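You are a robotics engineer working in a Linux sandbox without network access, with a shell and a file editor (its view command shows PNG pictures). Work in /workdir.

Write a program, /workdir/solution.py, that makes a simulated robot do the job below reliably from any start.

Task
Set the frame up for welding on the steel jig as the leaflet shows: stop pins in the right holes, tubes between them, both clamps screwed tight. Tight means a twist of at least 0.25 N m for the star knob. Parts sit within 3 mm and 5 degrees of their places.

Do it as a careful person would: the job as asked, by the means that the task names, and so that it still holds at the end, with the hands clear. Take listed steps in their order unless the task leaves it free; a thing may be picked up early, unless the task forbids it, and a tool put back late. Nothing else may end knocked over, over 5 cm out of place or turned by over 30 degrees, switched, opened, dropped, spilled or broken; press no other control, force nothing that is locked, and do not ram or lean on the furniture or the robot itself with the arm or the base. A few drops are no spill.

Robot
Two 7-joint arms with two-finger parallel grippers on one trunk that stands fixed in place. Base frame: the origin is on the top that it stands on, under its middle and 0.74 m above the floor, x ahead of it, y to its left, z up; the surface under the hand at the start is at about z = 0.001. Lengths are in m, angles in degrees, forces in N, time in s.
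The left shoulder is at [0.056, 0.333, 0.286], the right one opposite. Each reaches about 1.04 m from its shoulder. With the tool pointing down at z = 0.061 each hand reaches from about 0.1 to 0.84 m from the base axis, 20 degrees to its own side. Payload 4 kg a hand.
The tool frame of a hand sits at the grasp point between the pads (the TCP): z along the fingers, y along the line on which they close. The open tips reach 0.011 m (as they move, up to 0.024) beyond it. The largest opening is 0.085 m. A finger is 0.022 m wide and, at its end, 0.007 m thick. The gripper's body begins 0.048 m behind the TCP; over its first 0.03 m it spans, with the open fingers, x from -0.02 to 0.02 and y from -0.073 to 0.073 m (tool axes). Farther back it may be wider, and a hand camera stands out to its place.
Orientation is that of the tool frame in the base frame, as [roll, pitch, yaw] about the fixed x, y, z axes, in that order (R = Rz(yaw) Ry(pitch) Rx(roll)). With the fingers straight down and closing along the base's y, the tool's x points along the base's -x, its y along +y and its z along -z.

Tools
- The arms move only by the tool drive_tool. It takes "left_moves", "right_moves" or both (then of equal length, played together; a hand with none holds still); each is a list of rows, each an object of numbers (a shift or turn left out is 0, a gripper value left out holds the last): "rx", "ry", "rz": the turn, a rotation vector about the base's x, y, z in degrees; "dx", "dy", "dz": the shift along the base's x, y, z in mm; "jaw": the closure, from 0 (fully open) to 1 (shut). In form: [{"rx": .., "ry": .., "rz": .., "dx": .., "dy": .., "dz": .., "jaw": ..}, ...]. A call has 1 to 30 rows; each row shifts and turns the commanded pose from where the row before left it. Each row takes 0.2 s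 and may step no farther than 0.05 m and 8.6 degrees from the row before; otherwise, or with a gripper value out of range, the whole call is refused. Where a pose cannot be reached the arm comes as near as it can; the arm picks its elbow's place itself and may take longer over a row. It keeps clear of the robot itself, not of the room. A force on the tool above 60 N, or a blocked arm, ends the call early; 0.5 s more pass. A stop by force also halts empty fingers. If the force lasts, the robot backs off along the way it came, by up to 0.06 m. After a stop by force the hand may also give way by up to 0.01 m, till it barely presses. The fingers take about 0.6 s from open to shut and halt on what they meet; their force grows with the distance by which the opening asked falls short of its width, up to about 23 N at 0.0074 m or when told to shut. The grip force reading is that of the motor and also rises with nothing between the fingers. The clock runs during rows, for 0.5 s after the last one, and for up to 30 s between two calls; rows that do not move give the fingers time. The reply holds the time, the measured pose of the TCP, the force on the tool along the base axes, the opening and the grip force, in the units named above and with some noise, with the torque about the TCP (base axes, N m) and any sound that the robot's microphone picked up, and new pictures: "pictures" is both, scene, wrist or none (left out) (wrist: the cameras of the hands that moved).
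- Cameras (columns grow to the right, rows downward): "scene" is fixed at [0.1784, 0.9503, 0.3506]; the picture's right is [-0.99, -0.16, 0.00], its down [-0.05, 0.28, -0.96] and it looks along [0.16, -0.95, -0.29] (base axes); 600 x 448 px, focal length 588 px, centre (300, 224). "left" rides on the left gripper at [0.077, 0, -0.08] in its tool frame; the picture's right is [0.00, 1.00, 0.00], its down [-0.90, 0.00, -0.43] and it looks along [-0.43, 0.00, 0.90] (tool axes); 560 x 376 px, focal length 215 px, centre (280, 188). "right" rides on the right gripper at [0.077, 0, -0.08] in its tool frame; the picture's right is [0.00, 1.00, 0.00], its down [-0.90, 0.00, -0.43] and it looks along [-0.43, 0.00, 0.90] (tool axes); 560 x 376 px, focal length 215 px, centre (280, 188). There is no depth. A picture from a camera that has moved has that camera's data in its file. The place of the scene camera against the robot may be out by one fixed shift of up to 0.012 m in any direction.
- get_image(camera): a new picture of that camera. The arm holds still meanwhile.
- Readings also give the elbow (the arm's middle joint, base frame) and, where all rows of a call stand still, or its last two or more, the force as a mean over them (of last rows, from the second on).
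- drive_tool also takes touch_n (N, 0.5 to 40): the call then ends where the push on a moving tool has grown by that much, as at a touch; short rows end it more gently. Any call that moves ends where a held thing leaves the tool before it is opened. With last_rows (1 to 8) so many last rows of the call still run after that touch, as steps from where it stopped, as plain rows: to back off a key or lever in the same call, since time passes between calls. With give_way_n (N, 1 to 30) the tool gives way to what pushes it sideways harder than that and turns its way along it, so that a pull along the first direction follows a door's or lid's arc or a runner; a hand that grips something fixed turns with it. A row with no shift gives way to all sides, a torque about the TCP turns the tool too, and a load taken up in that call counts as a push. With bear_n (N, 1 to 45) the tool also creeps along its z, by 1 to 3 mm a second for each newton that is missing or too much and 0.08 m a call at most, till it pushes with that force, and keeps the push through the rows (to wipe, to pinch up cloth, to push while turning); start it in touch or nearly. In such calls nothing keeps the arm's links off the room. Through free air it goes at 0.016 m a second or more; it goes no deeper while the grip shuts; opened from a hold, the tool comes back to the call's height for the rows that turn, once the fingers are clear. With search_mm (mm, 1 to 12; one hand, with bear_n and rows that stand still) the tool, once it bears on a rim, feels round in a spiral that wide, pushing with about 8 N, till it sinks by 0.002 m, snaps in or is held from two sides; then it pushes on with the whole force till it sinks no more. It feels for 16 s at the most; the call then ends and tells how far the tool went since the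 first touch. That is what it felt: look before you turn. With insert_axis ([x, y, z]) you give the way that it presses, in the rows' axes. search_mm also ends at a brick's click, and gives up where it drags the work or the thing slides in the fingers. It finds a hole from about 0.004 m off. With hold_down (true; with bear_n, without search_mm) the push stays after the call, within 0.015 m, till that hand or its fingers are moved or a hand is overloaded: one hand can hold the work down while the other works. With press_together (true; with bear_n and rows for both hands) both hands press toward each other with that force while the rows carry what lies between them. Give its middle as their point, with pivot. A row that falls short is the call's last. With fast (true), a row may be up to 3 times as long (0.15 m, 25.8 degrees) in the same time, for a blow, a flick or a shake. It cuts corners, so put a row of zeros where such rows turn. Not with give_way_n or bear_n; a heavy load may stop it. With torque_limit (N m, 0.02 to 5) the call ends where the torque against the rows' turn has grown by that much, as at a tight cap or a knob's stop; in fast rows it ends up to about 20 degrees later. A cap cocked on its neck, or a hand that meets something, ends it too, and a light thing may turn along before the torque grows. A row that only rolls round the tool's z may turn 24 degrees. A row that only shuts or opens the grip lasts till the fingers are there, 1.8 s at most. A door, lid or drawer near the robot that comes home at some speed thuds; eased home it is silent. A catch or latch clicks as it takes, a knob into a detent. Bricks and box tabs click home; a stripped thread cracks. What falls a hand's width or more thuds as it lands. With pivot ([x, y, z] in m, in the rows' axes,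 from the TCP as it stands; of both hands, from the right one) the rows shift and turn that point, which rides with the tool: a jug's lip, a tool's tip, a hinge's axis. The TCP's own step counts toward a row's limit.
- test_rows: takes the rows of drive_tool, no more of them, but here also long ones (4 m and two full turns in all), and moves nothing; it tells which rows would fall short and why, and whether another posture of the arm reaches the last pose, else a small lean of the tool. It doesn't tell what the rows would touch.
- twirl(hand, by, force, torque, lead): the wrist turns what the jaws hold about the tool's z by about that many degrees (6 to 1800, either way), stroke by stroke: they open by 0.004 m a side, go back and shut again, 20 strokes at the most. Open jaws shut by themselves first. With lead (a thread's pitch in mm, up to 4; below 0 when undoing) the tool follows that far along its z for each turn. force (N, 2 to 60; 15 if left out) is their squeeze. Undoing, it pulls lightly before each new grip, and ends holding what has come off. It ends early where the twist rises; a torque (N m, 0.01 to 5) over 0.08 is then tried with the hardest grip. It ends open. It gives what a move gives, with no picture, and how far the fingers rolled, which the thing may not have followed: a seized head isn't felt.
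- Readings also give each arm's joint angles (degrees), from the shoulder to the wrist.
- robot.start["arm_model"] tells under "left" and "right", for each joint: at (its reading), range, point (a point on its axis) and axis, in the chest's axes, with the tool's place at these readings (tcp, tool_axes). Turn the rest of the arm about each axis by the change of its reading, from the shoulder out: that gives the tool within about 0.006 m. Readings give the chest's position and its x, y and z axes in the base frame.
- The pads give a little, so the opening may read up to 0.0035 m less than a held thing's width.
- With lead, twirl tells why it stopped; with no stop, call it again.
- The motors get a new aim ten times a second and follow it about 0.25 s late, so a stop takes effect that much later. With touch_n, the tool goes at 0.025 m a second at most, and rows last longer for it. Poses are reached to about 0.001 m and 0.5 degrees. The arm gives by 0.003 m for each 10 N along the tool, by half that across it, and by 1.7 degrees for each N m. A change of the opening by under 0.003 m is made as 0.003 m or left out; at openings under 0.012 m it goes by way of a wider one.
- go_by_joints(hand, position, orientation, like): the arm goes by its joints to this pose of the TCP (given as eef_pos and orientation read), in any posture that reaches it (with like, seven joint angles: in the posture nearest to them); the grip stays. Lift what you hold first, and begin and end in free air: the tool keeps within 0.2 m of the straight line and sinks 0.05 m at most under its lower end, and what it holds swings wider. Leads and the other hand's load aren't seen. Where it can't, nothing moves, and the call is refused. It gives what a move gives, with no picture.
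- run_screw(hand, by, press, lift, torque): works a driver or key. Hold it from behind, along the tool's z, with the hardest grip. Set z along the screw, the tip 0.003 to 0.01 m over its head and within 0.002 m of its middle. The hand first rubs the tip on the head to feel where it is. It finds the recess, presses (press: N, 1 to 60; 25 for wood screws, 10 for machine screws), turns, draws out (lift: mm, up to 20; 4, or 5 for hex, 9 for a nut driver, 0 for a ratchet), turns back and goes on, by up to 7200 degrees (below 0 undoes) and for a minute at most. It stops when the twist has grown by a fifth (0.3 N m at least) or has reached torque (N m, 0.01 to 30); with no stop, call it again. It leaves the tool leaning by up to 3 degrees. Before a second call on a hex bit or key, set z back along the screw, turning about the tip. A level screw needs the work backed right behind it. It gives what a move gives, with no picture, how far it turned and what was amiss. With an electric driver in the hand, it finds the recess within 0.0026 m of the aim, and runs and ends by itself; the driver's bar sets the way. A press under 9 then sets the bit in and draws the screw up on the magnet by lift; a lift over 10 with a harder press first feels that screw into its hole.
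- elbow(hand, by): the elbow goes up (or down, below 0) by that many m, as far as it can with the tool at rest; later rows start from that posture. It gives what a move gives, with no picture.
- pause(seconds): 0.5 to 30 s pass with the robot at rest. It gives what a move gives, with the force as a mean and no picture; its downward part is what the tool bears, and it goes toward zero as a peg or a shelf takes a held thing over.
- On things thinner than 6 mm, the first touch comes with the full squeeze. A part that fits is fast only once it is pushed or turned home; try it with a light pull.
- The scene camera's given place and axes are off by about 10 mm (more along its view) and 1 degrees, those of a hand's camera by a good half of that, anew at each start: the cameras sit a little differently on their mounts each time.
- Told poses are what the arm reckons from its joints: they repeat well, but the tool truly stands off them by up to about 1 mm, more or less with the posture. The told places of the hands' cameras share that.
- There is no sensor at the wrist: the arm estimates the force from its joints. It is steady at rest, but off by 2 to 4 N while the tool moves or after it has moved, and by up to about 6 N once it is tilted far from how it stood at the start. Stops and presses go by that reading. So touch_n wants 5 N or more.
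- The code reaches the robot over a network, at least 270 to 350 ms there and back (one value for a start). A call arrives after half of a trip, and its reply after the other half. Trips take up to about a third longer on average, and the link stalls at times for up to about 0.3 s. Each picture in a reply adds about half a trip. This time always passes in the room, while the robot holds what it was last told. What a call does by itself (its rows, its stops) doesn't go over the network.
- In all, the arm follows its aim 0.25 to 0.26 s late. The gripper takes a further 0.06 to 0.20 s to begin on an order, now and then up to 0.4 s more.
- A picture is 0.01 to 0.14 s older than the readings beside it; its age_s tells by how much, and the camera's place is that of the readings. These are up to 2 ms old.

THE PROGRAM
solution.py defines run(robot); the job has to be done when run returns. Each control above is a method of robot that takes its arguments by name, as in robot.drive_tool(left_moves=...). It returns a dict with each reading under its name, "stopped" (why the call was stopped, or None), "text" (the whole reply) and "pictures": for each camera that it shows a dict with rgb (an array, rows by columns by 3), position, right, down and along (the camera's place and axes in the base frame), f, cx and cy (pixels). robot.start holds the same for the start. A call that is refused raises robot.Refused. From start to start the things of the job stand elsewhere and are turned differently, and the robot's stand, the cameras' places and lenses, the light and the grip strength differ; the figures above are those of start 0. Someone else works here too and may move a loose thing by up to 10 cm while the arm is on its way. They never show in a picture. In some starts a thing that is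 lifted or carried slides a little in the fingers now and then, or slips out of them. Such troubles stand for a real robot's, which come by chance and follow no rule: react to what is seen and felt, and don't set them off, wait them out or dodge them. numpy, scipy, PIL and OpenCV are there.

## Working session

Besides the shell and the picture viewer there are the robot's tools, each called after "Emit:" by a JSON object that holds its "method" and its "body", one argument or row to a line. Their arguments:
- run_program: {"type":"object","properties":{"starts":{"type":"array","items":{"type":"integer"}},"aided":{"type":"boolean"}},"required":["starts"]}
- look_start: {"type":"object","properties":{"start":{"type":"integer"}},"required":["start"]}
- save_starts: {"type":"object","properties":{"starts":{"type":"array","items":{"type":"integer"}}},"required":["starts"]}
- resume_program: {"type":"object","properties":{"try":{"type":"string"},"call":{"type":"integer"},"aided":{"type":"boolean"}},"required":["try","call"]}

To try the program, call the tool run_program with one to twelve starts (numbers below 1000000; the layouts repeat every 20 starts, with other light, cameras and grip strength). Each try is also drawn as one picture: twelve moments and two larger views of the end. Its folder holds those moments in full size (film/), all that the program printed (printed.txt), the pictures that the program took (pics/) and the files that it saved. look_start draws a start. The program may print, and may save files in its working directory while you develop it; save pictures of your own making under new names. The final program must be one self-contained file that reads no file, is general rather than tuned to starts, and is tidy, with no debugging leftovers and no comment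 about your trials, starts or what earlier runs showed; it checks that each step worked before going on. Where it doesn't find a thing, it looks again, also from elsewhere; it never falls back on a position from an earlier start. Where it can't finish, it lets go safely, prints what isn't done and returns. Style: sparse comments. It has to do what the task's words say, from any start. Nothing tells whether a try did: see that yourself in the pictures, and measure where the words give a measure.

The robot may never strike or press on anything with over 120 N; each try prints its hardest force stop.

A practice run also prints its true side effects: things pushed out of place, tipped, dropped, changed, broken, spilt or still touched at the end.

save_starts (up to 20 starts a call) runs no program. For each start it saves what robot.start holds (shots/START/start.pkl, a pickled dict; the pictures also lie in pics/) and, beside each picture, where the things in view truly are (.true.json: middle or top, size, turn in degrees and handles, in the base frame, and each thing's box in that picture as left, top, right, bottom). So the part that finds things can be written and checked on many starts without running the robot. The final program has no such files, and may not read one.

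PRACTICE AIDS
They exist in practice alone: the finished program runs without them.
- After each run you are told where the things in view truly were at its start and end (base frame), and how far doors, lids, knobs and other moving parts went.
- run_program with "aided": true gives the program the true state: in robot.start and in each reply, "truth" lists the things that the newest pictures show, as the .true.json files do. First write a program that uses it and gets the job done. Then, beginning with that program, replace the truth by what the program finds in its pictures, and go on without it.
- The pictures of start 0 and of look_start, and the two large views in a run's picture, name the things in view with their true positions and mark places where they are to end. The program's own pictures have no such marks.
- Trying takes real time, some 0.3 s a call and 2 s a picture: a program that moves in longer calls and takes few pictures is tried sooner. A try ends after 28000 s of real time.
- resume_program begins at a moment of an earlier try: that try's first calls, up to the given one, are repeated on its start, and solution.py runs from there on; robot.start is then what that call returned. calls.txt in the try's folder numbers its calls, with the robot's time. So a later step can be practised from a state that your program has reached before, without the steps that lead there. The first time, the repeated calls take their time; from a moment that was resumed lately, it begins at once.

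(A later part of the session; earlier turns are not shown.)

```bash
cd /workdir; grep -v -e '  view' -e '  part' -e homed -e '# joints' runs/011_start0/log.txt | awk -F'[[ ]' '$2>=290' | cut -c1-230 | head -150
```

```text
[291 597s]   down True [0.1 0.5 0.8] [1.5, 2.6, -1.9]
[294 602s] INSPECT [('long ', '(0.7 -0.5 -0.0 y0.1 t0.0)'), ('long ', '(-1.0 -1.0 -0.0 y-0.1 t0.0)')]
[294 602s] == short tube at x = 0 mm, y = 124 mm on the jig try 1 cpu 42
[294 602s] plan short tube (409.3 -298.7 -0.0 y0.4 t0.0) ('right', 'pick', '(409.3 -298.7 26.5 y0.4 t180.0)', 'drop', '(382.6 127.5 61.5 y179.9 t180.0)', 'gap', np.float64(0.037), 'cost', np.float64(2.3), 'G', array([ 0.   , -0.  
[297 609s]    fit spot short tube (408.9 -299.5 -0.0 y0.4 t0.0) sh1.00 m0.97 ag0.94 ti0.95 err[-0.1 -0.5 -0.5] yaw1.0 tilt0
[301 615s] pick True gap 0.0248 [1.7, 2.3, -1.1]
[305 626s]    fit in_hand short tube (381.2 128.9 87.5 y-179.9 t0.3) sh1.00 m0.87 ag0.73 ti0.87 err[-0.9 -0.  -0. ] yaw-180.0 tilt0
[305 626s]   in hand True (-0.2 0.3 26.7 y0.1 t179.8) jig (0.0 0.4 0.0 y0.0 t0.0)
[310 635s]   down True [0.2 0.8 0.8] [2.4, 1.2, -0.9]
[313 639s] INSPECT [('short', '(-0.6 -0.7 0.0 y-0.4 t0.0)'), ('long ', '(-1.3 -0.6 -0.0 y0.2 t0.0)'), ('long ', '(0.2 -0.9 -0.0 y-0.1 t0.0)')]
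[313 639s] == short tube at x = 0 mm, y = -124 mm on the jig try 1 cpu 45
[313 639s] plan short tube (426.2 -348.5 -0.0 y3.4 t0.0) ('right', 'pick', '(426.2 -348.5 26.5 y3.4 t180.0)', 'drop', '(381.2 -120.1 61.5 y-0.1 t180.0)', 'gap', np.float64(0.037), 'cost', np.float64(1.3), 'G', array([ 0.   , -0.  
[316 647s]    fit spot short tube (427.1 -349.0 -0.0 y3.2 t0.0) sh1.00 m0.97 ag0.94 ti0.95 err[ 0.1  0.  -0.5] yaw3.0 tilt0
[320 653s] pick True gap 0.0248 [1.7, -0.1, -0.5]
[323 660s]    fit in_hand short tube (379.6 -118.7 88.9 y-0.0 t0.1) sh1.00 m0.96 ag0.94 ti0.84 err[ 0.6 -0.7  0.4] yaw0.0 tilt0
[323 660s]   in hand True (0.9 0.3 26.2 y0.1 t180.0) jig (0.1 -0.1 0.0 y0.0 t0.0)
[327 667s]   down True [ 0.1  0.1 14.3] [2.1, 2.5, -1.7]
[329 669s]    fit in_hand short tube (378.5 -118.1 89.8 y-0.0 t9.2) sh0.80 m0.95 ag0.93 ti0.83 err[ 0.5 -0.2  0.1] yaw0.0 tilt9
[329 669s]   in hand True (-0.2 0.3 25.3 y0.1 t170.8) jig (0.1 0.1 0.0 y0.0 t0.0)
[334 678s]   down True [ 0.7  0.2 14.5] [2.2, 1.3, -0.2]
[336 680s]    fit in_hand short tube (378.4 -118.1 90.4 y-0.2 t9.4) sh0.60 m0.91 ag0.87 ti0.82 err[ 0.4 -0.1  0.7] yaw0.0 tilt9
[336 680s]   in hand True (-1.0 0.3 23.9 y0.0 t161.5) jig (0.1 0.1 0.0 y-0.0 t0.0)
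[341 688s]   down True [-0.2 -0.3 15.5] [2.4, 2.3, -0.8]
[343 691s]    fit in_hand short tube (378.8 -117.5 89.3 y-0.3 t9.7) sh0.60 m0.91 ag0.85 ti0.81 err[-0.1 -0.6  0.6] yaw0.0 tilt10
[343 691s]   in hand True (-1.5 0.2 23.3 y0.1 t151.9) jig (0.0 -0.1 0.0 y-0.0 t0.0)
[346 698s]   down True [ 0.1 -0.2  5.2] [1.4, 0.9, -0.8]
[348 700s]    fit in_hand short tube (379.8 -119.7 88.7 y0.1 t0.1) sh0.75 m0.96 ag0.93 ti0.81 err[-0.2 -0.7  1.2] yaw0.0 tilt0
[348 700s]   in hand True (-1.4 0.2 23.4 y0.1 t151.6) jig (0.0 -0.1 0.0 y0.0 t0.0)
[352 708s]   down True [-0.6  0.4  4.9] [2.5, 2.7, -0.2]
[354 711s]    fit in_hand short tube (380.5 -118.5 89.3 y-0.0 t0.2) sh0.75 m0.95 ag0.91 ti0.83 err[-0.4 -0.5  1.8] yaw0.0 tilt0
[354 711s]   in hand True (-1.4 0.3 23.4 y0.1 t151.6) jig (0.0 0.2 0.0 y0.0 t0.0)
[357 717s]   down True [-0.1  1.3 15.7] [1.6, -0.2, 0.2]
[359 719s]    fit in_hand short tube (377.8 -118.6 88.9 y0.1 t9.1) sh0.60 m0.94 ag0.93 ti0.81 err[-0.3 -0.7  1.3] yaw0.0 tilt10
[359 719s]   in hand True (-2.2 0.3 22.6 y-0.1 t142.4) jig (0.3 -0.1 0.0 y0.0 t0.0)
[364 728s]   down True [ 0.1 -0.2 14.8] [0.5, 0.2, -2.3]
[366 730s]    fit in_hand short tube (381.5 -117.6 90.6 y0.3 t8.1) sh0.60 m0.82 ag0.76 ti0.81 err[-0.3 -0.6  2. ] yaw0.0 tilt9
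[366 730s]   in hand True (-1.0 0.5 22.0 y-0.3 t150.2) jig (0.1 0.0 0.0 y0.0 t0.0)
[370 738s]   down True [-0.1  0.2  6.8] [1.4, 0.1, -1.3]
[371 740s] TROUBLE in insert : the short tube at x = 0 mm, y = -124 mm on the jig does not go in
[371 740s]   no travel right (417.1 -348.9 79.6 y3.0 t150.2) [93.0, 29.5, 52.9, 139.9, -66.4, 1.4, 17.6]
[372 743s]   down True [-1.1  1.1  6.8] [0.8, 0.2, 1.0]
[378 757s]   sightings 15 [('(378.9 -131.4 57.4 y-0.5 t89.6)', np.float64(0.82)), ('(292.0 -34.7 59.3 y88.9 t113.2)', np.float64(0.9))]
[381 767s]   sightings 6 [('(443.7 -50.4 61.6 y89.8 t88.9)', np.float64(0.64)), ('(323.2 -87.0 60.9 y95.0 t10.4)', np.float64(0.62))]
[381 767s]    fit identify short tube (382.9 -130.4 47.6 y-0.4 t85.7) sh1.00 m0.74 ag0.70 ti0.73 err[4.  0.1 0.5] yaw0.0 tilt0
[381 767s]    fit identify short tube (289.0 -42.0 52.0 y91.4 t114.1) sh0.57 m0.87 ag0.84 ti0.93 no truth
[381 767s]    fit identify short tube (444.3 -25.9 49.7 y90.4 t83.7) sh0.80 m0.84 ag0.66 ti0.95 no truth
[381 767s]    fit identify short tube (287.9 -29.9 50.0 y89.7 t114.7) sh0.43 m0.88 ag0.82 ti0.50 no truth
[381 767s]    fit identify short tube (444.2 8.5 49.4 y90.4 t83.7) sh0.40 m0.87 ag0.86 ti0.95 no truth
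[381 767s]    fit identify short tube (469.3 -24.5 51.5 y90.1 t96.7) sh0.50 m0.87 ag0.86 ti0.94 no truth
[381 767s]    fit identify short tube (468.6 -24.4 50.5 y90.1 t92.9) sh1.00 m0.71 ag0.67 ti0.94 no truth
[381 767s]    fit identify short tube (444.5 -42.2 49.0 y90.3 t83.2) sh0.80 m0.83 ag0.82 ti0.95 no truth
[381 767s]    fit identify short tube (318.8 -53.0 49.8 y90.5 t87.6) sh1.00 m0.64 ag0.64 ti0.80 err[-72.7  64.9   2.4] yaw0.0 tilt0
[381 767s] SEEK short tube [ 0.378 -0.12   0.054] ('(382.9 -130.4 47.6 y-0.4 t85.7)', 'err[4.  0.1 0.5] yaw0.0 tilt0')
[384 779s]    fit measure long tube (456.2 4.8 35.0 y90.0 t0.0) sh1.00 m0.77 ag0.39 ti0.84 err[ 0.2 -0.2 -0.5] yaw90.0 tilt0
[384 779s]    fit measure long tube (456.2 4.8 35.0 y90.0 t0.0) sh1.00 m0.77 ag0.38 ti0.84 err[ 0.2 -0.2 -0.5] yaw90.0 tilt0
[384 779s]    fit measure long tube (306.4 5.5 35.0 y-90.3 t0.0) sh1.00 m0.59 ag0.29 ti0.95 err[ 0.4 -0.5 -0.5] yaw-90.0 tilt0
[384 779s]    fit measure long tube (306.4 5.5 35.0 y-90.3 t0.0) sh1.00 m0.59 ag0.30 ti0.95 err[ 0.4 -0.5 -0.5] yaw-90.0 tilt0
[384 779s]    fit measure short tube (380.1 129.0 35.0 y179.9 t0.0) sh1.00 m0.73 ag0.37 ti0.87 err[-1.9  0.  -0.5] yaw180.0 tilt0
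[384 779s]    fit measure short tube (380.0 129.1 35.0 y179.8 t0.0) sh1.00 m0.73 ag0.37 ti0.87 err[-2.   0.1 -0.5] yaw180.0 tilt0
[387 784s]    fit measure long tube (306.4 5.2 35.0 y-90.6 t0.0) sh1.00 m0.63 ag0.32 ti0.96 err[ 0.4 -0.8 -0.5] yaw-90.0 tilt0
[387 784s]    fit measure long tube (306.4 5.1 35.0 y-90.6 t0.0) sh1.00 m0.62 ag0.31 ti0.96 err[ 0.4 -0.9 -0.5] yaw-90.0 tilt0
[390 789s]   sightings 10 [('(318.7 19.3 59.1 y-90.4 t84.7)', np.float64(0.94)), ('(293.8 18.5 61.8 y89.6 t95.5)', np.float64(0.94))]
[394 808s]   sightings 6 [('(317.6 3.5 64.6 y89.2 t94.2)', np.float64(0.92)), ('(317.6 32.5 60.5 y90.1 t90.9)', np.float64(0.87))]
[394 808s]    fit identify long tube (319.4 16.2 53.4 y-90.4 t92.4) sh1.00 m0.78 ag0.76 ti0.93 err[ 0.9 10.3  4.9] yaw-90.0 tilt0
[394 808s]    fit identify long tube (294.8 16.2 51.8 y89.6 t85.4) sh1.00 m0.76 ag0.75 ti0.91 err[ 1.3 10.1  4.8] yaw-90.0 tilt0
[394 808s]    fit identify long tube (318.3 5.4 49.9 y89.6 t87.1) sh1.00 m0.69 ag0.64 ti0.94 err[-0.1 -0.6  2.5] yaw-90.0 tilt0
[394 808s]    fit identify long tube (294.0 5.5 50.4 y-90.4 t89.8) sh1.00 m0.85 ag0.81 ti0.94 err[ 0.5 -0.6  2.5] yaw-90.0 tilt0
[394 808s]    fit identify long tube (294.5 -17.3 53.2 y89.7 t86.5) sh1.00 m0.81 ag0.79 ti0.97 err[  1.  -23.4   5.9] yaw-90.0 tilt0
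[394 808s]    fit identify long tube (319.3 -17.5 54.4 y-90.3 t92.9) sh1.00 m0.80 ag0.77 ti0.96 err[  0.9 -23.4   5.8] yaw-90.0 tilt0
[394 808s]    fit identify long tube (319.9 5.3 52.1 y89.7 t95.7) sh1.00 m0.76 ag0.69 ti0.94 err[ 1.5 -0.6  2.9] yaw-90.0 tilt0
[394 808s]    fit identify long tube (294.4 -17.4 53.3 y89.7 t86.9) sh1.00 m0.80 ag0.77 ti0.97 err[  0.9 -23.5   5.9] yaw-90.0 tilt0
[394 808s]    fit identify long tube (319.6 -12.2 54.6 y-90.5 t94.6) sh1.00 m0.74 ag0.70 ti0.96 err[  1.1 -18.1   5.6] yaw-90.0 tilt0
[394 808s]    fit levelled long tube (294.1 5.5 47.5 y-90.7 t90.0) sh1.00 m0.79 ag0.77 ti0.94 err[ 0.6 -0.7 -0.5] yaw-90.0 tilt0
[394 808s] SEEK long tube [0.308 0.004 0.047] ('(294.1 5.5 47.5 y-90.7 t90.0)', 'err[ 0.6 -0.7 -0.5] yaw-90.0 tilt0')
[394 808s] INSPECT [('long ', '(0.1 -1.6 -0.0 y0.1 t0.0)'), ('long ', 'OUT'), ('short', '(1.1 -0.8 0.0 y-0.1 t0.0)')]
[394 808s] == long tube at x = -74 mm, y = 0 mm on the jig try 2 cpu 80
[394 808s] DETOUR short tube (382.9 -130.4 47.6 y-0.4 t85.7) ('left', 'pick', '(376.5 -119.7 73.6 y-1.5 t165.1)', 'drop', '(499.8 -278.9 33.0 y41.9 t126.5)', 'gap', np.float64(0.037), 'cost', np.float64(11.0), 'G', array([ 0.007, 
[402 846s]    fit spot short tube (383.5 -131.3 49.8 y-0.5 t86.9) sh1.00 m0.94 ag0.90 ti0.89 err[ 4.7 -0.8  2.5] yaw0.0 tilt0
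[406 852s] pick True gap 0.0253 [-0.3, -0.9, 1.6]
[409 857s]    fit in_hand short tube (512.4 -287.6 66.3 y-148.3 t38.1) sh0.40 m0.82 ag0.82 ti0.66 err[3.2 1.7 0.2] yaw32.0 tilt55
[409 857s]   in hand True (-0.3 -12.5 28.2 y-179.8 t90.1) jig (0.0 0.0 0.0 y0.0 t0.0)
[411 862s]   down True [ 130.9 -157.   -19.9] [-1.1, -0.5, 0.7]
[417 875s]   sightings 11 [('(512.9 -293.6 15.3 y30.2 t93.7)', np.float64(1.0)), ('(504.5 -269.4 20.5 y30.2 t83.8)', np.float64(0.9))]
[423 898s]   sightings 4 [('(503.1 -265.5 19.7 y29.5 t108.2)', np.float64(0.89)), ('(510.4 -291.0 12.3 y30.0 t81.8)', np.float64(0.62))]
[423 898s]    fit identify short tube (512.0 -292.8 15.7 y30.1 t88.3) sh1.00 m0.75 ag0.69 ti0.94 err[ 0.7 -1.   3.1] yaw30.0 tilt90
[423 898s]    fit identify short tube (511.8 -292.3 15.0 y30.1 t86.4) sh1.00 m0.66 ag0.65 ti0.94 err[ 0.5 -0.5  2.8] yaw30.0 tilt90
[423 898s]    fit levelled short tube (512.0 -292.8 12.5 y30.4 t90.0) sh1.00 m0.67 ag0.59 ti0.94 err[ 0.7 -1.  -0.5] yaw30.0 tilt90
[423 898s] SEEK short tube [ 0.516 -0.293  0.018] ('(512.0 -292.8 15.7 y30.1 t88.3)', 'err[ 0.7 -1.   3.1] yaw30.0 tilt90')
[423 898s] == long tube at x = -74 mm, y = 0 mm on the jig try 3 cpu 97
[423 898s] plan long tube (294.1 5.5 47.5 y-90.7 t90.0) None
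[423 898s] DETOUR long tube (294.1 5.5 47.5 y-90.7 t90.0) ('right', 'pick', '(306.6 5.3 73.5 y89.3 t180.0)', 'drop', '(179.4 114.3 33.6 y90.0 t128.0)', 'gap', np.float64(0.037), 'cost', np.float64(9.5), 'G', array([-0.   , -0.026,
[427 916s]    fit spot long tube (293.8 6.6 47.5 y-90.4 t90.0) sh1.00 m0.88 ag0.88 ti0.89 err[ 0.3 -1.5 -0.5] yaw-90.0 tilt0
[431 922s] pick True gap 0.0248 [1.7, 2.3, -1.4]
[434 929s]    fit in_hand long tube (191.4 117.5 68.5 y-90.1 t38.2) sh0.33 m0.94 ag0.91 ti0.61 err[-0.9  1.4  1.3] yaw-90.0 tilt52
[434 929s]   in hand True (3.0 -12.2 24.6 y-179.9 t89.9) jig (0.0 0.0 0.0 y0.0 t0.0)
[436 933s]   down True [-189.5  231.9  -21.3] [0.0, 2.4, -0.9]
[442 945s]   sightings 10 [('(198.9 56.6 16.9 y-90.8 t82.8)', np.float64(0.85)), ('(174.9 109.0 23.6 y90.3 t95.2)', np.float64(0.92))]
[445 960s]   sightings 7 [('(173.3 111.7 14.0 y90.0 t95.8)', np.float64(0.76)), ('(199.3 111.5 13.7 y-90.0 t87.7)', np.float64(0.75))]
[445 960s]    fit identify long tube (198.1 71.9 15.6 y-90.3 t77.9) sh0.67 m0.62 ag0.60 ti0.74 err[ -1.2 -40.1   5.2] yaw-90.0 tilt90
[445 960s]    fit identify long tube (174.5 111.2 17.3 y90.4 t94.5) sh1.00 m0.80 ag0.72 ti0.96 err[-0.  -0.8  3.3] yaw-90.0 tilt90
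[445 960s]    fit identify long tube (199.5 111.3 15.6 y-89.6 t85.8) sh1.00 m0.79 ag0.71 ti0.96 err[ 0.1 -0.8  3.5] yaw-90.0 tilt90
[445 960s]    fit identify long tube (173.6 88.3 20.7 y89.8 t102.1) sh0.80 m0.67 ag0.63 ti0.78 err[ -1.2 -23.6   5.1] yaw-90.0 tilt90
[445 960s]    fit identify long tube (174.5 111.1 17.2 y90.3 t94.5) sh1.00 m0.80 ag0.72 ti0.96 err[-0.1 -0.8  3.2] yaw-90.0 tilt90
[445 960s]    fit identify long tube (199.5 111.3 15.4 y-89.6 t85.8) sh1.00 m0.79 ag0.71 ti0.96 err[ 0.  -0.7  3.3] yaw-90.0 tilt90
[445 960s]    fit identify long tube (171.8 113.4 11.3 y-87.8 t100.6) sh0.50 m0.75 ag0.71 ti0.94 err[-2.9  1.5 -4. ] yaw-90.0 tilt90
[445 960s]    fit identify long tube (199.5 111.4 15.3 y-89.6 t85.9) sh1.00 m0.79 ag0.71 ti0.96 err[ 0.  -0.7  3.2] yaw-90.0 tilt90
[445 960s] SEEK long tube [0.199 0.115 0.018] ('(174.5 111.1 17.2 y90.3 t94.5)', 'err[-0.1 -0.8  3.2] yaw-90.0 tilt90')
[445 960s] == long tube at x = -74 mm, y = 0 mm on the jig try 4 cpu 121
[445 960s] plan long tube (174.5 111.1 17.2 y90.3 t94.5) None
[445 960s] DETOUR long tube (174.5 111.1 17.2 y90.3 t94.5) ('left', 'pick', '(189.3 44.9 42.4 y-90.9 t165.3)', 'drop', '(164.2 181.1 33.0 y101.9 t126.5)', 'gap', np.float64(0.037), 'cost', np.float64(16.5), 'G', array([-0.067,  0.
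[453 999s]    fit spot long tube (175.7 109.5 15.1 y90.1 t91.0) sh1.00 m0.99 ag0.99 ti0.91 err[ 1.2 -2.5  1.8] yaw-90.0 tilt90
[457 1005s] pick True gap 0.0253 [0.0, 0.8, 2.8]
[461 1018s]    fit in_hand long tube (150.2 113.0 65.9 y-89.9 t37.6) sh0.50 m0.87 ag0.75 ti0.49 err[ 0.5  1.  -0.2] yaw90.0 tilt143
[461 1018s]   in hand True (-58.6 12.6 44.5 y179.9 t90.3) jig (0.0 0.0 0.0 y0.0 t0.0)
[463 1022s]   down True [-202.8  301.5  -20.3] [-2.4, 0.1, 2.6]
[472 1044s]   sightings 8 [('(155.9 110.7 27.7 y89.9 t178.9)', np.float64(1.0)), ('(144.1 42.1 24.4 y-90.1 t85.3)', np.float64(0.64))]
[476 1063s]   sightings 7 [('(157.7 111.9 28.7 y90.6 t175.6)', np.float64(0.89)), ('(132.6 119.3 9.7 y90.0 t120.9)', np.float64(0.79))]
[476 1063s]    fit identify long tube (156.4 111.4 26.5 y89.9 t177.4) sh1.00 m0.94 ag0.92 ti0.87 err[-0.2 -0.5  1. ] yaw90.0 tilt180
[476 1063s]    fit identify long tube (155.2 111.6 1.4 y-90.1 t3.0) sh1.00 m0.83 ag0.57 ti0.87 err[-0.2 -0.5  0.9] yaw90.0 tilt180
[476 1063s]    fit identify long tube (142.9 116.4 15.4 y-90.0 t95.3) sh1.00 m0.71 ag0.68 ti0.56 err[-0.7  4.4  1.2] yaw90.0 tilt180
[476 1063s]    fit identify long tube (156.4 111.4 26.5 y89.9 t177.4) sh1.00 m0.94 ag0.93 ti0.87 err[-0.2 -0.5  1. ] yaw90.0 tilt180
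[476 1063s] SEEK long tube [0.145 0.113 0.017] ('(156.4 111.4 26.5 y89.9 t177.4)', 'err[-0.2 -0.5  1. ] yaw90.0 tilt180')
[476 1063s] == long tube at x = -74 mm, y = 0 mm on the jig try 5 cpu 146
[476 1063s] plan long tube (156.4 111.4 26.5 y89.9 t177.4) None
[476 1063s] DETOUR long tube (156.4 111.4 26.5 y89.9 t177.4) ('right', 'pick', '(157.0 111.3 40.0 y89.9 t177.4)', 'drop', '(141.5 114.4 33.6 y90.0 t128.0)', 'gap', np.float64(0.037), 'cost', np.float64(9.2), 'G', array([ 0.   , -0
[480 1102s]    fit spot long tube (156.2 111.6 27.9 y89.9 t177.0) sh1.00 m1.00 ag1.00 ti0.95 err[-0.4 -0.1  2.4] yaw90.0 tilt180
[484 1108s] pick True gap 0.0253 [1.4, 2.6, -0.7]
[487 1115s]    fit in_hand long tube (154.3 115.3 83.9 y88.6 t128.2) sh0.43 m1.00 ag1.00 ti0.76 err[0.1 0.9 0.1] yaw89.0 tilt126
[487 1115s]   in hand True (1.3 0.2 15.6 y0.1 t1.6) jig (0.4 -0.2 0.0 y-0.0 t0.0)
[489 1119s]   down True [-229.5  232.5  -19.7] [2.8, 2.3, -2.1]
[492 1122s]   # REFUSED go_by_joints it found no way there; nothing moved
[492 1122s]   no travel right (154.2 90.0 198.0 y90.0 t160.0) [93.1, 62.7, -51.3, 92.7, 71.4, 105.0, -77.5]
[496 1131s]   sightings 11 [('(163.6 61.8 17.4 y-91.0 t83.5)', np.float64(0.86)), ('(140.1 110.0 22.1 y90.0 t92.0)', np.float64(0.97))]
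[500 1151s]   sightings 8 [('(139.9 112.6 12.6 y90.2 t89.3)', np.float64(0.98)), ('(140.0 112.3 12.2 y90.3 t89.3)', np.float64(0.96))]
[500 1151s]    fit identify long tube (139.5 112.5 13.8 y90.0 t89.6) sh1.00 m0.99 ag0.98 ti0.96 err[-0.  -0.5  0.8] yaw90.0 tilt90
[500 1151s]    fit identify long tube (164.5 112.3 13.9 y-90.0 t90.5) sh1.00 m0.94 ag0.93 ti0.96 err[-0.  -0.7  0.8] yaw90.0 tilt90
[500 1151s]    fit identify long tube (139.5 112.6 13.7 y90.0 t89.7) sh1.00 m0.99 ag0.98 ti0.96 err[-0.  -0.5  0.8] yaw90.0 tilt90
[500 1151s]    fit identify long tube (139.5 112.6 13.7 y90.0 t89.7) sh1.00 m0.98 ag0.97 ti0.96 err[-0.  -0.4  0.8] yaw90.0 tilt90
[500 1151s]    fit identify long tube (164.5 112.3 13.9 y-90.0 t90.5) sh1.00 m0.94 ag0.93 ti0.96 err[-0.  -0.7  0.8] yaw90.0 tilt90
[500 1151s]    fit identify long tube (164.5 112.3 13.8 y-90.0 t90.5) sh1.00 m0.94 ag0.93 ti0.96 err[-0.  -0.7  0.7] yaw90.0 tilt90
[500 1151s]    fit levelled long tube (139.9 112.6 12.5 y90.1 t90.0) sh1.00 m0.97 ag0.95 ti0.96 err[ 0.4 -0.3 -0.5] yaw90.0 tilt90
[500 1151s] SEEK long tube [0.162 0.114 0.018] ('(139.9 112.6 12.5 y90.1 t90.0)', 'err[ 0.4 -0.3 -0.5] yaw90.0 tilt90')
[500 1151s] == long tube at x = -74 mm, y = 0 mm on the jig try 6 cpu 194
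[500 1151s] plan long tube (139.9 112.6 12.5 y90.1 t90.0) None
[500 1151s] DETOUR long tube (139.9 112.6 12.5 y90.1 t90.0) ('right', 'pick', '(152.4 112.7 38.5 y90.1 t180.0)', 'drop', '(139.4 114.4 33.6 y90.0 t128.0)', 'gap', np.float64(0.037), 'cost', np.float64(8.8), 'G', array([0.   , 0.02
[503 1169s]    fit spot long tube (139.5 113.5 12.5 y89.9 t90.0) sh1.00 m0.93 ag0.93 ti0.90 err[-0.   0.5 -0.5] yaw90.0 tilt90
[511 1180s] pick False gap 0.0367 [1.5, 1.6, -1.4]
[511 1180s] DETOUR long tube (139.5 113.5 12.5 y89.9 t90.0) ('right', 'pick', '(152.0 100.2 37.6 y89.9 t165.0)', 'drop', '(180.1 141.0 33.0 y78.1 t126.5)', 'gap', np.float64(0.037), 'cost', np.float64(12.3), 'G', array([-0.013,  0
[514 1187s]    fit spot long tube (129.4 114.4 12.5 y91.2 t90.0) sh1.00 m0.17 ag0.10 ti0.07 err[ 27.9 -55.3  -0.5] yaw89.0 tilt90
[514 1187s]    fit spot long tube (126.3 133.1 12.5 y88.9 t90.0) sh1.00 m0.41 ag0.24 ti0.04 err[ 24.8 -37.2  -0.5] yaw89.0 tilt90
```

View /workdir/runs/011_start1/film.png

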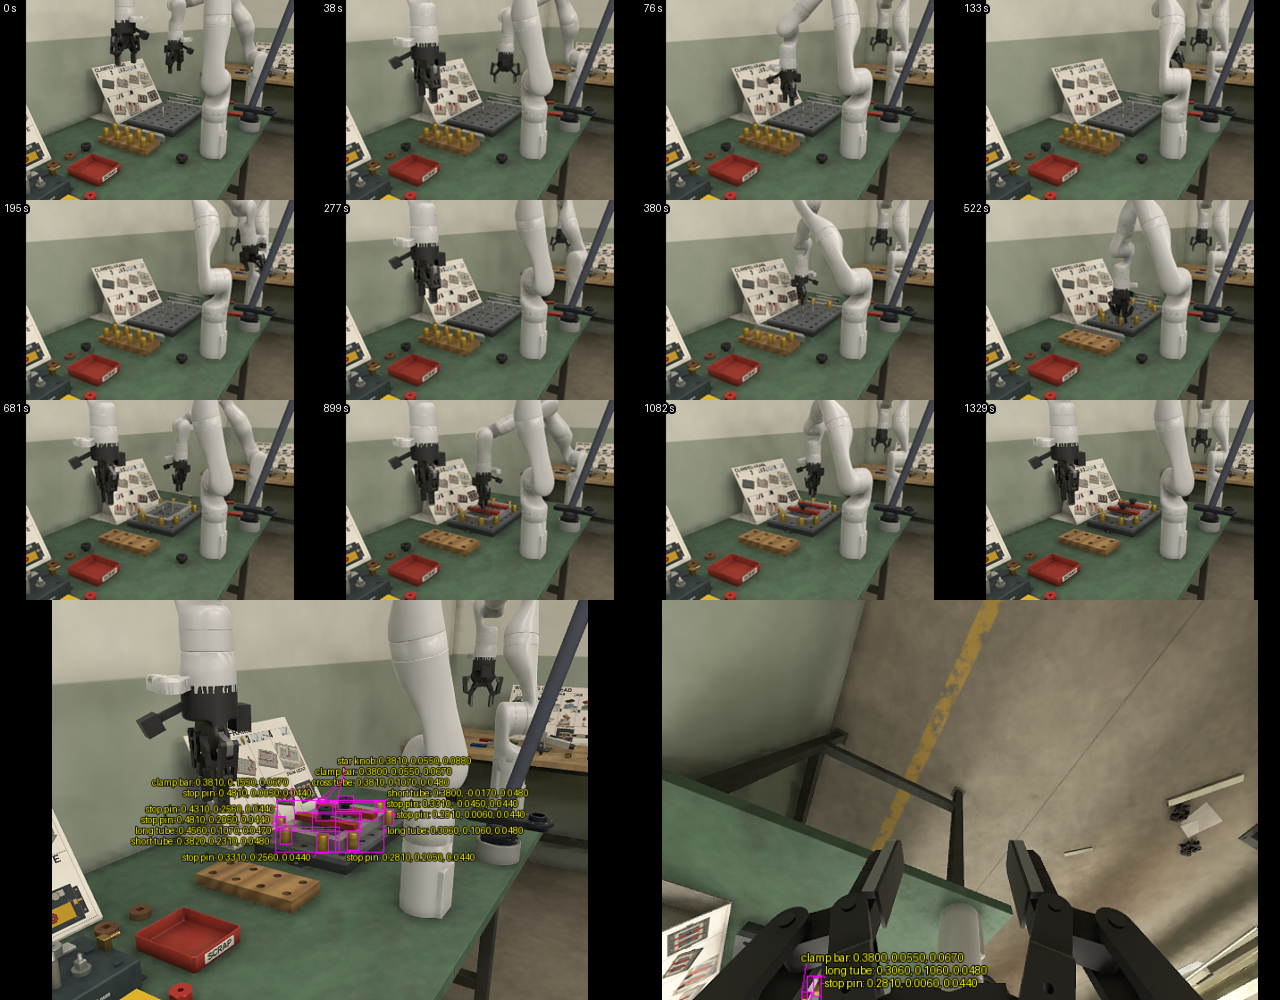

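```bash
cd /workdir && for s in 1 2 5; do echo "--- $s"; awk '/== long tube/{p=1} p' runs/011_start$s/log.txt | grep -e INSPECT -e ' down ' -e 'in hand' -e '==' -e TIGHT -e 'homed' -e twirl | cut -c1-200 | sed 's/ on the jig//; s/np.float64//g' | head -62; done
```

```text
--- 1
[261 526s] == long tube at x = 74 mm, y = 0 mm try 1 cpu 39
[271 544s]   in hand True (0.6 0.0 26.0 y179.9 t179.9) jig (-0.2 0.3 0.0 y0.0 t0.0)
[273 547s]   down False [ 120.2 -147.4    7.8] [0.5, -0.1, -1.7]
[275 549s]   homed [0.1 0.3 7. ] [-0.02  0.04 -0.22] [ 14  40 -23 103  22  42  41]
[276 551s]   down True [ 1.  -0.5  1.1] [-1.1, 0.2, 0.9]
[279 555s] INSPECT [('long ', '(1.4 -0.7 0.0 y0.4 t0.0)')]
[279 555s] == long tube at x = -74 mm, y = 0 mm try 1 cpu 40
[289 573s]   in hand True (0.6 0.0 25.3 y-0.1 t180.0) jig (-0.2 -0.1 0.0 y-0.0 t0.0)
[291 576s]   down False [-144.7    1.3   10.4] [0.0, -1.0, -0.8]
[295 580s]   homed [0.3 0.1 3.6] [0.07 0.1  0.08] [ 24  31 -24 126  26  28  22]
[296 582s]   down True [-0.1  0.   0.5] [1.6, 0.5, 0.3]
[299 586s] INSPECT [('long ', '(-0.9 -0.8 0.0 y-0.0 t0.0)'), ('long ', '(1.5 -0.5 0.0 y0.3 t0.0)')]
[299 586s] == short tube at x = 0 mm, y = 124 mm try 1 cpu 42
[312 615s]   in hand True (1.0 -0.0 25.9 y0.1 t179.9) jig (-0.2 0.3 0.0 y0.0 t0.0)
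[316 620s]   homed [ 0.3 -0.6 40.5] [0.36 0.23 0.18] [ 41  67 -58  53  52  81  96]
[317 622s]   down True [ 0.7  0.2 25.7] [-1.4, -0.8, 2.4]
[319 624s]   in hand True (1.1 -0.0 25.8 y0.0 t179.9) jig (-0.3 0.3 0.0 y0.0 t0.0)
[323 629s]   homed [-0.3  0.8 40.5] [ 0.2   0.13 -0.1 ] [ 42  67 -57  52  51  81  96]
[324 631s]   down True [ 0.1  0.4 25.4] [-0.6, 0.9, 1.4]
[326 633s]   in hand True (1.1 0.0 25.8 y0.0 t179.7) jig (-0.3 0.1 0.0 y0.0 t0.0)
[330 639s]   homed [-0.4 -0.  40.1] [0.04 0.12 0.41] [ 42  67 -56  52  50  81  97]
[331 643s]   down True [ 0.3 -0.1  0.8] [-1.5, -0.7, 2.2]
[334 647s] INSPECT [('short', '(-1.0 -1.8 0.0 y0.3 t0.0)'), ('long ', '(1.4 -1.1 0.0 y-0.1 t0.0)'), ('long ', '(-1.3 -1.0 -0.0 y0.0 t0.0)')]
[334 647s] == short tube at x = 0 mm, y = -124 mm try 1 cpu 45
[344 668s]   in hand True (0.3 -0.1 0.8 y179.9 t0.1) jig (-0.0 0.1 0.0 y-0.0 t0.0)
[348 672s]   homed [-0.1  0.9 41.6] [ 0.23 -0.13  0.31] [ 31  35 -19 103  15  45 -57]
[349 676s]   down True [-0.1  0.5  0.5] [-1.6, 1.3, 3.8]
[352 680s] INSPECT [('short', '(-0.5 1.0 25.0 y-179.9 t180.0)'), ('long ', '(1.2 -1.4 0.0 y-0.0 t0.0)'), ('long ', '(-0.9 -0.8 -0.0 y0.1 t0.0)'), ('short', '(1.2 -1.0 0.0 y-0.1 t0.0)')]
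[352 680s] == cross tube at x = 0 mm, y = 0 mm try 1 cpu 47
[362 701s]   in hand True (0.4 -0.1 26.7 y179.9 t179.7) jig (-0.0 0.2 0.0 y-0.0 t0.0)
[366 705s]   homed [-0.4  0.6 28.4] [-0.03  0.06  0.36] [ 44  45 -17  83  14  54 -64]
[367 708s]   down True [0.2 0.3 0.2] [-1.2, 0.1, 2.9]
[370 712s] INSPECT [('cross', '(0.3 1.6 -0.0 y-179.6 t0.0)'), ('short', '(-1.3 -1.7 0.0 y0.3 t0.0)'), ('short', '(-0.6 0.9 25.0 y-179.7 t180.0)')]
[370 712s] == clamp bar at x = 0 mm, y = 50 mm try 1 cpu 50
[382 741s]   in hand True (1.1 0.0 26.9 y179.7 t179.9) jig (-0.1 0.1 0.0 y-0.0 t0.0)
[386 745s]   homed [-0.1  0.4 29.9] [-0.05  0.06 -0.02] [ 14  25 -19 117  13  40 -41]
[387 748s]   down True [-0.3 -0.2 -0.2] [-0.3, -1.0, -1.6]
[390 752s] INSPECT [('clamp', '(-0.0 -0.3 -0.0 y179.9 t0.0)')]
[390 752s] == clamp bar at x = 0 mm, y = -50 mm try 1 cpu 51
[400 771s]   in hand True (0.4 0.0 25.1 y179.8 t179.7) jig (-0.1 0.1 0.0 y-0.0 t0.0)
[404 775s]   homed [-0.5 -0.3 28.4] [ 0.02 -0.05 -0.02] [ 26  32 -20 106  15  45 -54]
[405 778s]   down True [ 0.1 -0.   0.8] [3.2, 0.3, -1.9]
[408 782s] INSPECT [('clamp', '(-0.7 -0.3 -0.0 y179.9 t0.0)'), ('clamp', '(-0.2 -0.6 -0.0 y179.9 t0.0)')]
[408 782s] == star knob at x = 0 mm, y = 50 mm try 1 cpu 53
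[418 804s]   in hand False (9.2 0.0 30.2 y180.0 t150.0) jig (0.0 0.0 0.0 y-0.0 t0.0)
[422 809s]   homed [0.1 0.2 6.4] [-0.35 -0.    0.35] [ 20  45 -30  90  27  81   0]
[423 811s]   down True [ 0.2 -0.4 -0.6] [1.3, 1.9, -0.8]
[428 818s] INSPECT [('star ', '(-0.6 -0.3 -0.0 y51.5 t0.0)'), ('clamp', '(-1.1 0.2 -0.0 y179.8 t0.0)')]
[435 836s]   homed [-0.1  0.9  5.7] [-0.24  0.21 -0.04] [  52   47  -10   70    8   63 -122]
[437 898s]   # twirl ['fingers rolled: 790.0', 'strokes: 5']
[438 958s]   # twirl ['fingers rolled: 720.0', 'strokes: 5']
[439 1024s]   # twirl ['fingers rolled: 604.0', 'strokes: 6', 'stopped: the twist at the wrist rose to the torque asked for']
[440 1039s]   # twirl ['fingers rolled: 31.0', 'strokes: 2', 'stopped: the twist at the wrist rose to the torque asked for']
[441 1050s]   # twirl ['fingers rolled: 0.0', 'strokes: 2', 'stopped: the twist at the wrist rose to the torque asked for']
[443 1053s] TIGHT star knob at x = 0 mm, y = 50 mm True (0.1 50.6 40.0 y12.0 t0.0)
[443 1053s] == star knob at x = 0 mm, y = -50 mm try 1 cpu 57
[457 1084s]   in hand True (-0.4 -0.1 33.7 y179.1 t178.9) jig (0.0 0.2 0.0 y0.0 t0.0)
[461 1088s]   homed [ 0.  -0.8  6.9] [-0.08 -0.03 -0.27] [ 27  31 -19 105  12  48 -50]
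[462 1090s]   down True [-1.   0.2 -2.9] [1.3, 0.0, -0.3]
[467 1097s] INSPECT [('star ', '(-0.0 -0.5 -0.0 y115.8 t0.0)')]
[474 1114s]   homed [-0.2  0.5  4.9] [-0.   -0.    0.36] [  36   39  -22   90   17   54 -124]
[476 1179s]   # twirl ['fingers rolled: 810.0', 'strokes: 6']
--- 2
[217 420s] == long tube at x = 74 mm, y = 0 mm try 1 cpu 31
[232 452s]   in hand True (0.8 -0.1 26.1 y0.0 t179.7) jig (-0.0 0.2 0.0 y-0.0 t0.0)
[234 455s]   down False [ 120.6 -149.4    6.8] [1.6, 0.9, -1.3]
[235 456s]   homed [0.1 0.3 8.8] [-0.04 -0.13 -0.05] [ 16  40 -22 102  21  42  41]
[236 458s]   down True [0.1 0.6 0.3] [0.8, 1.5, 1.2]
[239 462s] INSPECT [('long ', '(0.5 -0.9 -0.0 y-0.1 t0.0)')]
[239 462s] == long tube at x = -74 mm, y = 0 mm try 1 cpu 33
[249 481s]   in hand True (0.2 -0.1 26.6 y179.9 t179.9) jig (-0.2 0.2 0.0 y-0.0 t0.0)
[251 485s]   down False [-145.1    1.4   10.3] [0.8, -0.3, -0.5]
[255 489s]   homed [-0.2  1.2  2.7] [ 0.02  0.43 -0.01] [ 26  31 -23 124  24  29  22]
[256 490s]   down True [-0.1  0.8  0.5] [0.1, 0.5, 1.9]
[259 495s] INSPECT [('long ', '(-0.4 -1.3 -0.0 y-0.1 t0.0)'), ('long ', '(0.4 -0.6 -0.0 y-0.1 t0.0)')]
[259 495s] == short tube at x = 0 mm, y = 124 mm try 1 cpu 34
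[270 518s]   in hand True (0.1 -0.2 1.4 y-180.0 t0.1) jig (0.0 -0.2 0.0 y-0.0 t0.0)
[274 523s]   homed [ 0.6 -0.4 40.2] [-0.27  0.1  -0.16] [ 21  46 -46  95  39  57  99]
[275 527s]   down True [0.6 0.1 0.1] [0.2, 0.3, 0.5]
[278 531s] INSPECT [('short', '(-0.3 -0.7 25.0 y-179.7 t180.0)'), ('long ', '(0.1 -1.1 0.0 y-0.2 t0.0)'), ('long ', '(-0.3 -1.5 -0.0 y0.0 t0.0)')]
[278 531s] == short tube at x = 0 mm, y = -124 mm try 1 cpu 37
[288 552s]   in hand True (0.7 -0.2 26.8 y0.0 t179.9) jig (0.1 0.3 0.0 y-0.0 t0.0)
[292 557s]   homed [-0.8 -0.3 39.8] [-0.1  -0.32 -0.11] [ 16  23  -4 124   3  33 -22]
[293 561s]   down True [-0.5 -0.2  0.3] [-1.4, 0.2, 2.7]
[296 564s] INSPECT [('short', '(-0.9 0.0 0.0 y-0.1 t0.0)'), ('long ', '(0.1 -1.3 0.0 y-0.1 t0.0)'), ('long ', '(-0.3 -1.3 0.0 y0.0 t0.0)'), ('short', '(-0.8 0.0 25.0 y179.6 t180.0)')]
[296 564s] == cross tube at x = 0 mm, y = 0 mm try 1 cpu 39
[306 585s]   in hand True (0.3 -0.2 27.1 y-179.9 t179.8) jig (0.0 0.0 0.0 y-0.0 t0.0)
[310 589s]   homed [-0.3 -1.  28.3] [ 0.35 -0.01  0.06] [ 34  30  -3 114   3  36 -38]
[311 593s]   down True [-0.5 -0.3  0. ] [1.2, -0.3, 1.5]
[314 596s] INSPECT [('cross', '(-0.5 -0.1 -0.0 y-179.9 t0.0)'), ('short', '(-2.1 -0.4 25.0 y-179.7 t180.0)'), ('short', '(1.3 0.4 -0.0 y-0.0 t0.0)')]
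[314 596s] == clamp bar at x = 0 mm, y = 50 mm try 1 cpu 41
[325 621s]   in hand True (-17.5 -0.3 32.2 y-180.0 t165.4) jig (0.0 -0.2 0.0 y-0.0 t0.0)
[329 626s]   homed [ 0.1  0.2 28.6] [0.04 0.18 0.28] [ 17  43 -28  89  10  64 -45]
[330 629s]   down True [-0.3  1.1 -0.7] [1.1, 1.6, 0.5]
[333 633s] INSPECT [('clamp', '(0.2 0.7 -0.0 y-179.6 t0.0)')]
[333 633s] == clamp bar at x = 0 mm, y = -50 mm try 1 cpu 44
[343 654s]   in hand True (-0.2 -0.3 26.4 y-179.9 t179.9) jig (0.0 0.0 0.0 y-0.0 t0.0)
[344 655s]   homed [-0.1  0.3 38.6] [-0.24  0.01  0.11] [ 12  26 -24 116  16  42 -46]
[345 659s]   down True [-0.6  0.2  0.2] [1.8, 0.1, -1.0]
[348 663s] INSPECT [('clamp', '(-0.8 0.1 -0.0 y-179.8 t0.0)'), ('clamp', '(0.5 0.4 0.0 y-179.7 t0.0)')]
[348 663s] == star knob at x = 0 mm, y = 50 mm try 1 cpu 45
[360 690s]   in hand True (0.3 -0.2 32.7 y178.8 t179.4) jig (0.0 0.0 0.0 y-0.0 t0.0)
[364 695s]   homed [-0.3 -0.2  7.4] [0.21 0.27 0.1 ] [  40   37  -14   92   10   53 -116]
[365 696s]   down True [-0.2 -0.3 -1.5] [0.8, -2.4, 0.1]
[370 703s] INSPECT [('star ', '(0.5 0.2 0.0 y174.1 t0.0)'), ('clamp', '(-0.8 0.2 -0.0 y-179.8 t0.0)')]
[375 719s]   homed [-0.2 -0.2 25.1] [-0.1   0.17  0.12] [  29   29  -18  104   11   50 -112]
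[377 786s]   # twirl ['fingers rolled: 830.0', 'strokes: 6']
[378 846s]   # twirl ['fingers rolled: 720.0', 'strokes: 5']
[379 910s]   # twirl ['fingers rolled: 553.0', 'strokes: 6', 'stopped: the twist at the wrist rose to the torque asked for']
[380 922s]   # twirl ['fingers rolled: 1.0', 'strokes: 2', 'stopped: the twist at the wrist rose to the torque asked for']
[382 924s] TIGHT star knob at x = 0 mm, y = 50 mm True (0.8 50.3 40.0 y16.7 t0.0)
[382 924s] == star knob at x = 0 mm, y = -50 mm try 1 cpu 48
[393 978s]   in hand True (5.1 -0.6 30.7 y176.4 t163.1) jig (0.0 0.0 0.0 y-0.0 t0.0)
[397 983s]   homed [0.7 0.7 6.5] [-0.01 -0.03  0.23] [ 16  26   0 115 -23  46 -62]
[398 985s]   down True [0.5 0.4 2.6] [2.9, -0.7, 1.5]
[400 987s]   in hand True (7.5 -0.5 28.7 y177.3 t162.1) jig (0.0 0.0 0.0 y-0.0 t0.0)
[404 992s]   homed [-0.2 -0.2  6.6] [ 0.29 -0.09  0.4 ] [ 14  27  -1 115 -24  46 -59]
[405 993s]   down True [-0.3 -0.2  3.7] [1.1, -0.5, -0.3]
[407 996s]   in hand True (3.4 -0.6 31.8 y176.9 t164.3) jig (0.0 0.0 0.0 y-0.0 t0.0)
[411 1000s]   homed [0.4 0.6 7.1] [-0.02 -0.3   0.21] [ 17  26   1 115 -22  46 -63]
[412 1002s]   down True [ 0.7 -0.   0.9] [-0.5, -0.2, 1.1]
[417 1009s] INSPECT [('star ', '(-0.2 -0.6 0.0 y50.9 t0.0)')]
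[425 1029s]   homed [-0.2 -0.4  6.7] [-0.09  0.05  0.24] [  45   47  -22   73   18   63 -128]
[427 1097s]   # twirl ['fingers rolled: 1030.0', 'strokes: 6']
[428 1157s]   # twirl ['fingers rolled: 720.0', 'strokes: 5']
--- 5
[223 420s] == long tube at x = 74 mm, y = 0 mm try 1 cpu 41
[245 476s] INSPECT []
[245 476s] == long tube at x = 74 mm, y = 0 mm try 2 cpu 61
[255 501s]   in hand True (0.0 -0.1 27.2 y-180.0 t179.9) jig (-0.2 -0.1 0.0 y0.0 t0.0)
[257 505s]   down False [ 121.1 -148.9    7.3] [-1.6, -0.4, -1.0]
[261 509s]   homed [0.  0.7 2.3] [-0.05 -0.15 -0.5 ] [ 11  41 -28 103  28  42  36]
[262 510s]   down True [0.1 0.3 0.2] [-1.3, 0.5, 3.4]
[265 514s] INSPECT [('long ', '(0.2 -0.8 -0.0 y-0.3 t0.0)')]
[265 514s] == long tube at x = -74 mm, y = 0 mm try 1 cpu 63
[275 533s]   in hand True (0.2 0.0 29.4 y0.0 t180.0) jig (0.2 -0.1 0.0 y-0.0 t0.0)
[277 536s]   down False [-144.3   -0.5   14. ] [0.2, 1.2, -2.1]
[278 538s]   homed [-0.2 -0.2  9.7] [-0.08  0.02  0.13] [ 19  30 -30 125  29  31  18]
[279 539s]   down True [ 0.1 -0.7  0.5] [-0.3, 0.5, -1.0]
[282 543s] INSPECT [('long ', '(0.5 -0.6 -0.0 y0.2 t0.0)'), ('long ', '(0.4 -0.6 -0.0 y-0.4 t0.0)')]
[282 543s] == short tube at x = 0 mm, y = 124 mm try 1 cpu 64
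[294 570s]   in hand True (-2.5 0.0 0.7 y-0.1 t0.6) jig (0.0 -0.2 0.0 y-0.0 t0.0)
[298 575s]   homed [ 0.4 -1.  40.5] [-0.26 -0.14  0.1 ] [ 53  28  48 125 -34  39  19]
[299 579s]   down True [ 0.7 -0.9  0.5] [0.6, -0.2, 0.6]
[302 583s] INSPECT [('short', '(-1.1 0.6 25.0 y179.9 t180.0)'), ('long ', '(2.0 -1.1 -0.0 y-0.5 t0.0)'), ('long ', '(1.0 -0.8 0.0 y0.1 t0.0)')]
[302 583s] == short tube at x = 0 mm, y = -124 mm try 1 cpu 68
[315 610s]   in hand True (0.6 -0.0 26.0 y0.1 t179.7) jig (0.1 0.6 0.0 y-0.0 t0.0)
[319 615s]   homed [ 0.4 -0.3 39.9] [-0.34  0.16 -0.26] [ 30  36 -21 102  17  46 -59]
[320 617s]   down True [ 0.6  0.  24.9] [1.4, 0.2, -1.6]
[322 620s]   in hand True (0.6 -0.0 26.1 y0.1 t179.2) jig (0.2 0.3 0.0 y-0.0 t0.0)
[326 624s]   homed [ 0.2 -0.6 40.6] [-0.16 -0.15  0.09] [ 29  36 -22 102  17  46 -59]
[327 627s]   down True [ 0.2 -0.3 25.4] [0.3, -0.4, -2.1]
[329 629s]   in hand True (0.7 0.0 26.0 y0.1 t179.1) jig (0.1 0.2 0.0 y-0.0 t0.0)
[333 634s]   homed [-0.1 -0.1 40.3] [ 0.1  -0.13 -0.25] [ 29  36 -22 102  17  46 -59]
[334 636s]   down True [ 0.4 -0.2 25.3] [0.9, -1.8, -0.8]
[336 638s]   in hand True (0.7 0.0 26.0 y0.1 t179.1) jig (0.4 0.2 0.0 y-0.0 t0.0)
[340 643s]   homed [-0.6  0.4 40.4] [-0.28 -0.13  0.26] [ 29  36 -22 102  16  46 -58]
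[341 645s]   down True [-0.3  0.1 24.5] [1.8, -0.1, -1.6]
[343 648s]   in hand True (0.7 0.0 25.9 y0.2 t178.5) jig (0.1 0.2 0.0 y-0.0 t0.0)
[347 652s]   homed [-0.9 -0.9 40.1] [ 0.34  0.29 -0.3 ] [ 28  36 -22 102  15  46 -57]
[348 655s]   down True [-1.1 -0.5 22.3] [1.9, -0.1, -1.7]
[350 657s]   in hand True (1.2 0.0 25.5 y0.2 t174.4) jig (0.2 0.2 0.0 y-0.0 t0.0)
[354 662s]   homed [-0.1 -0.7 40.9] [-0.17  0.3  -0.29] [ 26  38 -23  98  12  51 -53]
[355 666s]   down True [ 0.2 -0.8  0.5] [0.7, -0.4, -1.5]
[361 676s] INSPECT [('short', '(1.6 -0.2 0.0 y-0.0 t0.0)'), ('long ', '(0.8 -0.7 -0.0 y-0.1 t0.0)'), ('long ', '(0.5 -0.8 -0.0 y0.4 t0.0)'), ('short', '(-0.3 0.3 25.0 y179.9 t180.0)')]
[361 676s] == cross tube at x = 0 mm, y = 0 mm try 1 cpu 72
[371 698s]   in hand True (0.2 -0.0 26.5 y180.0 t179.7) jig (0.1 0.2 0.0 y0.0 t0.0)
[373 701s]   homed [ 0.1  0.3 33.7] [0.18 0.11 0.17] [ 42  45 -20  83  17  54 -66]
[374 704s]   down True [1.2 0.4 0.6] [0.7, -0.7, -0.1]
[380 713s] INSPECT [('cross', '(1.0 0.7 0.0 y-179.3 t0.0)'), ('short', '(0.1 0.4 25.0 y180.0 t180.0)'), ('short', '(0.7 -0.7 0.0 y-0.0 t0.0)')]
[380 713s] == clamp bar at x = 0 mm, y = 50 mm try 1 cpu 75
[393 747s]   in hand True (-0.3 0.0 30.2 y179.9 t179.1) jig (0.0 0.0 0.0 y0.0 t0.0)
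[397 752s]   homed [-0.3  0.7 29.8] [-0.2   0.22 -0.17] [ 52  24  31 119 -19  40  -9]
[398 755s]   down True [ 0.  -0.4  0.6] [0.8, 0.4, -1.1]
[401 759s] INSPECT [('clamp', '(-0.8 -0.1 0.0 y179.8 t0.0)')]
[401 759s] == clamp bar at x = 0 mm, y = -50 mm try 1 cpu 77
[414 788s]   in hand True (0.2 0.1 26.0 y179.8 t179.9) jig (0.0 0.1 0.0 y0.0 t0.0)
[418 792s]   homed [-0.8  0.4 28.2] [ 0.25  0.04 -0.3 ] [ 47  37  -5  92   4  51 -54]
[419 796s]   down True [-0.5  0.6 -0. ] [-0.7, -1.5, -1.3]
[422 800s] INSPECT [('clamp', '(-0.1 0.9 -0.0 y179.6 t0.0)'), ('clamp', '(-0.6 -0.0 0.0 y179.9 t0.0)')]
[422 800s] == star knob at x = 0 mm, y = 50 mm try 1 cpu 79
[432 816s]   in hand True (-1.2 0.1 33.3 y179.9 t179.5) jig (0.0 0.0 0.0 y-0.0 t0.0)
[436 821s]   homed [ 0.1 -0.4  6.4] [-0.03 -0.23  0.01] [ 54  46  -4  72   3  62 -58]
[437 823s]   down True [-0.5  0.5 -2.2] [-1.7, 0.7, -0.1]
[442 830s] INSPECT [('star ', '(0.3 -0.4 -0.0 y115.6 t0.0)'), ('clamp', '(-0.5 0.8 0.0 y179.6 t0.0)')]
[448 848s]   homed [ 0.1  0.2 24.4] [ 0.09 -0.05  0.08] [  12   22  -22  115   12   44 -101]
[450 917s]   # twirl ['fingers rolled: 1030.0', 'strokes: 6']
[451 978s]   # twirl ['fingers rolled: 720.0', 'strokes: 5']
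```

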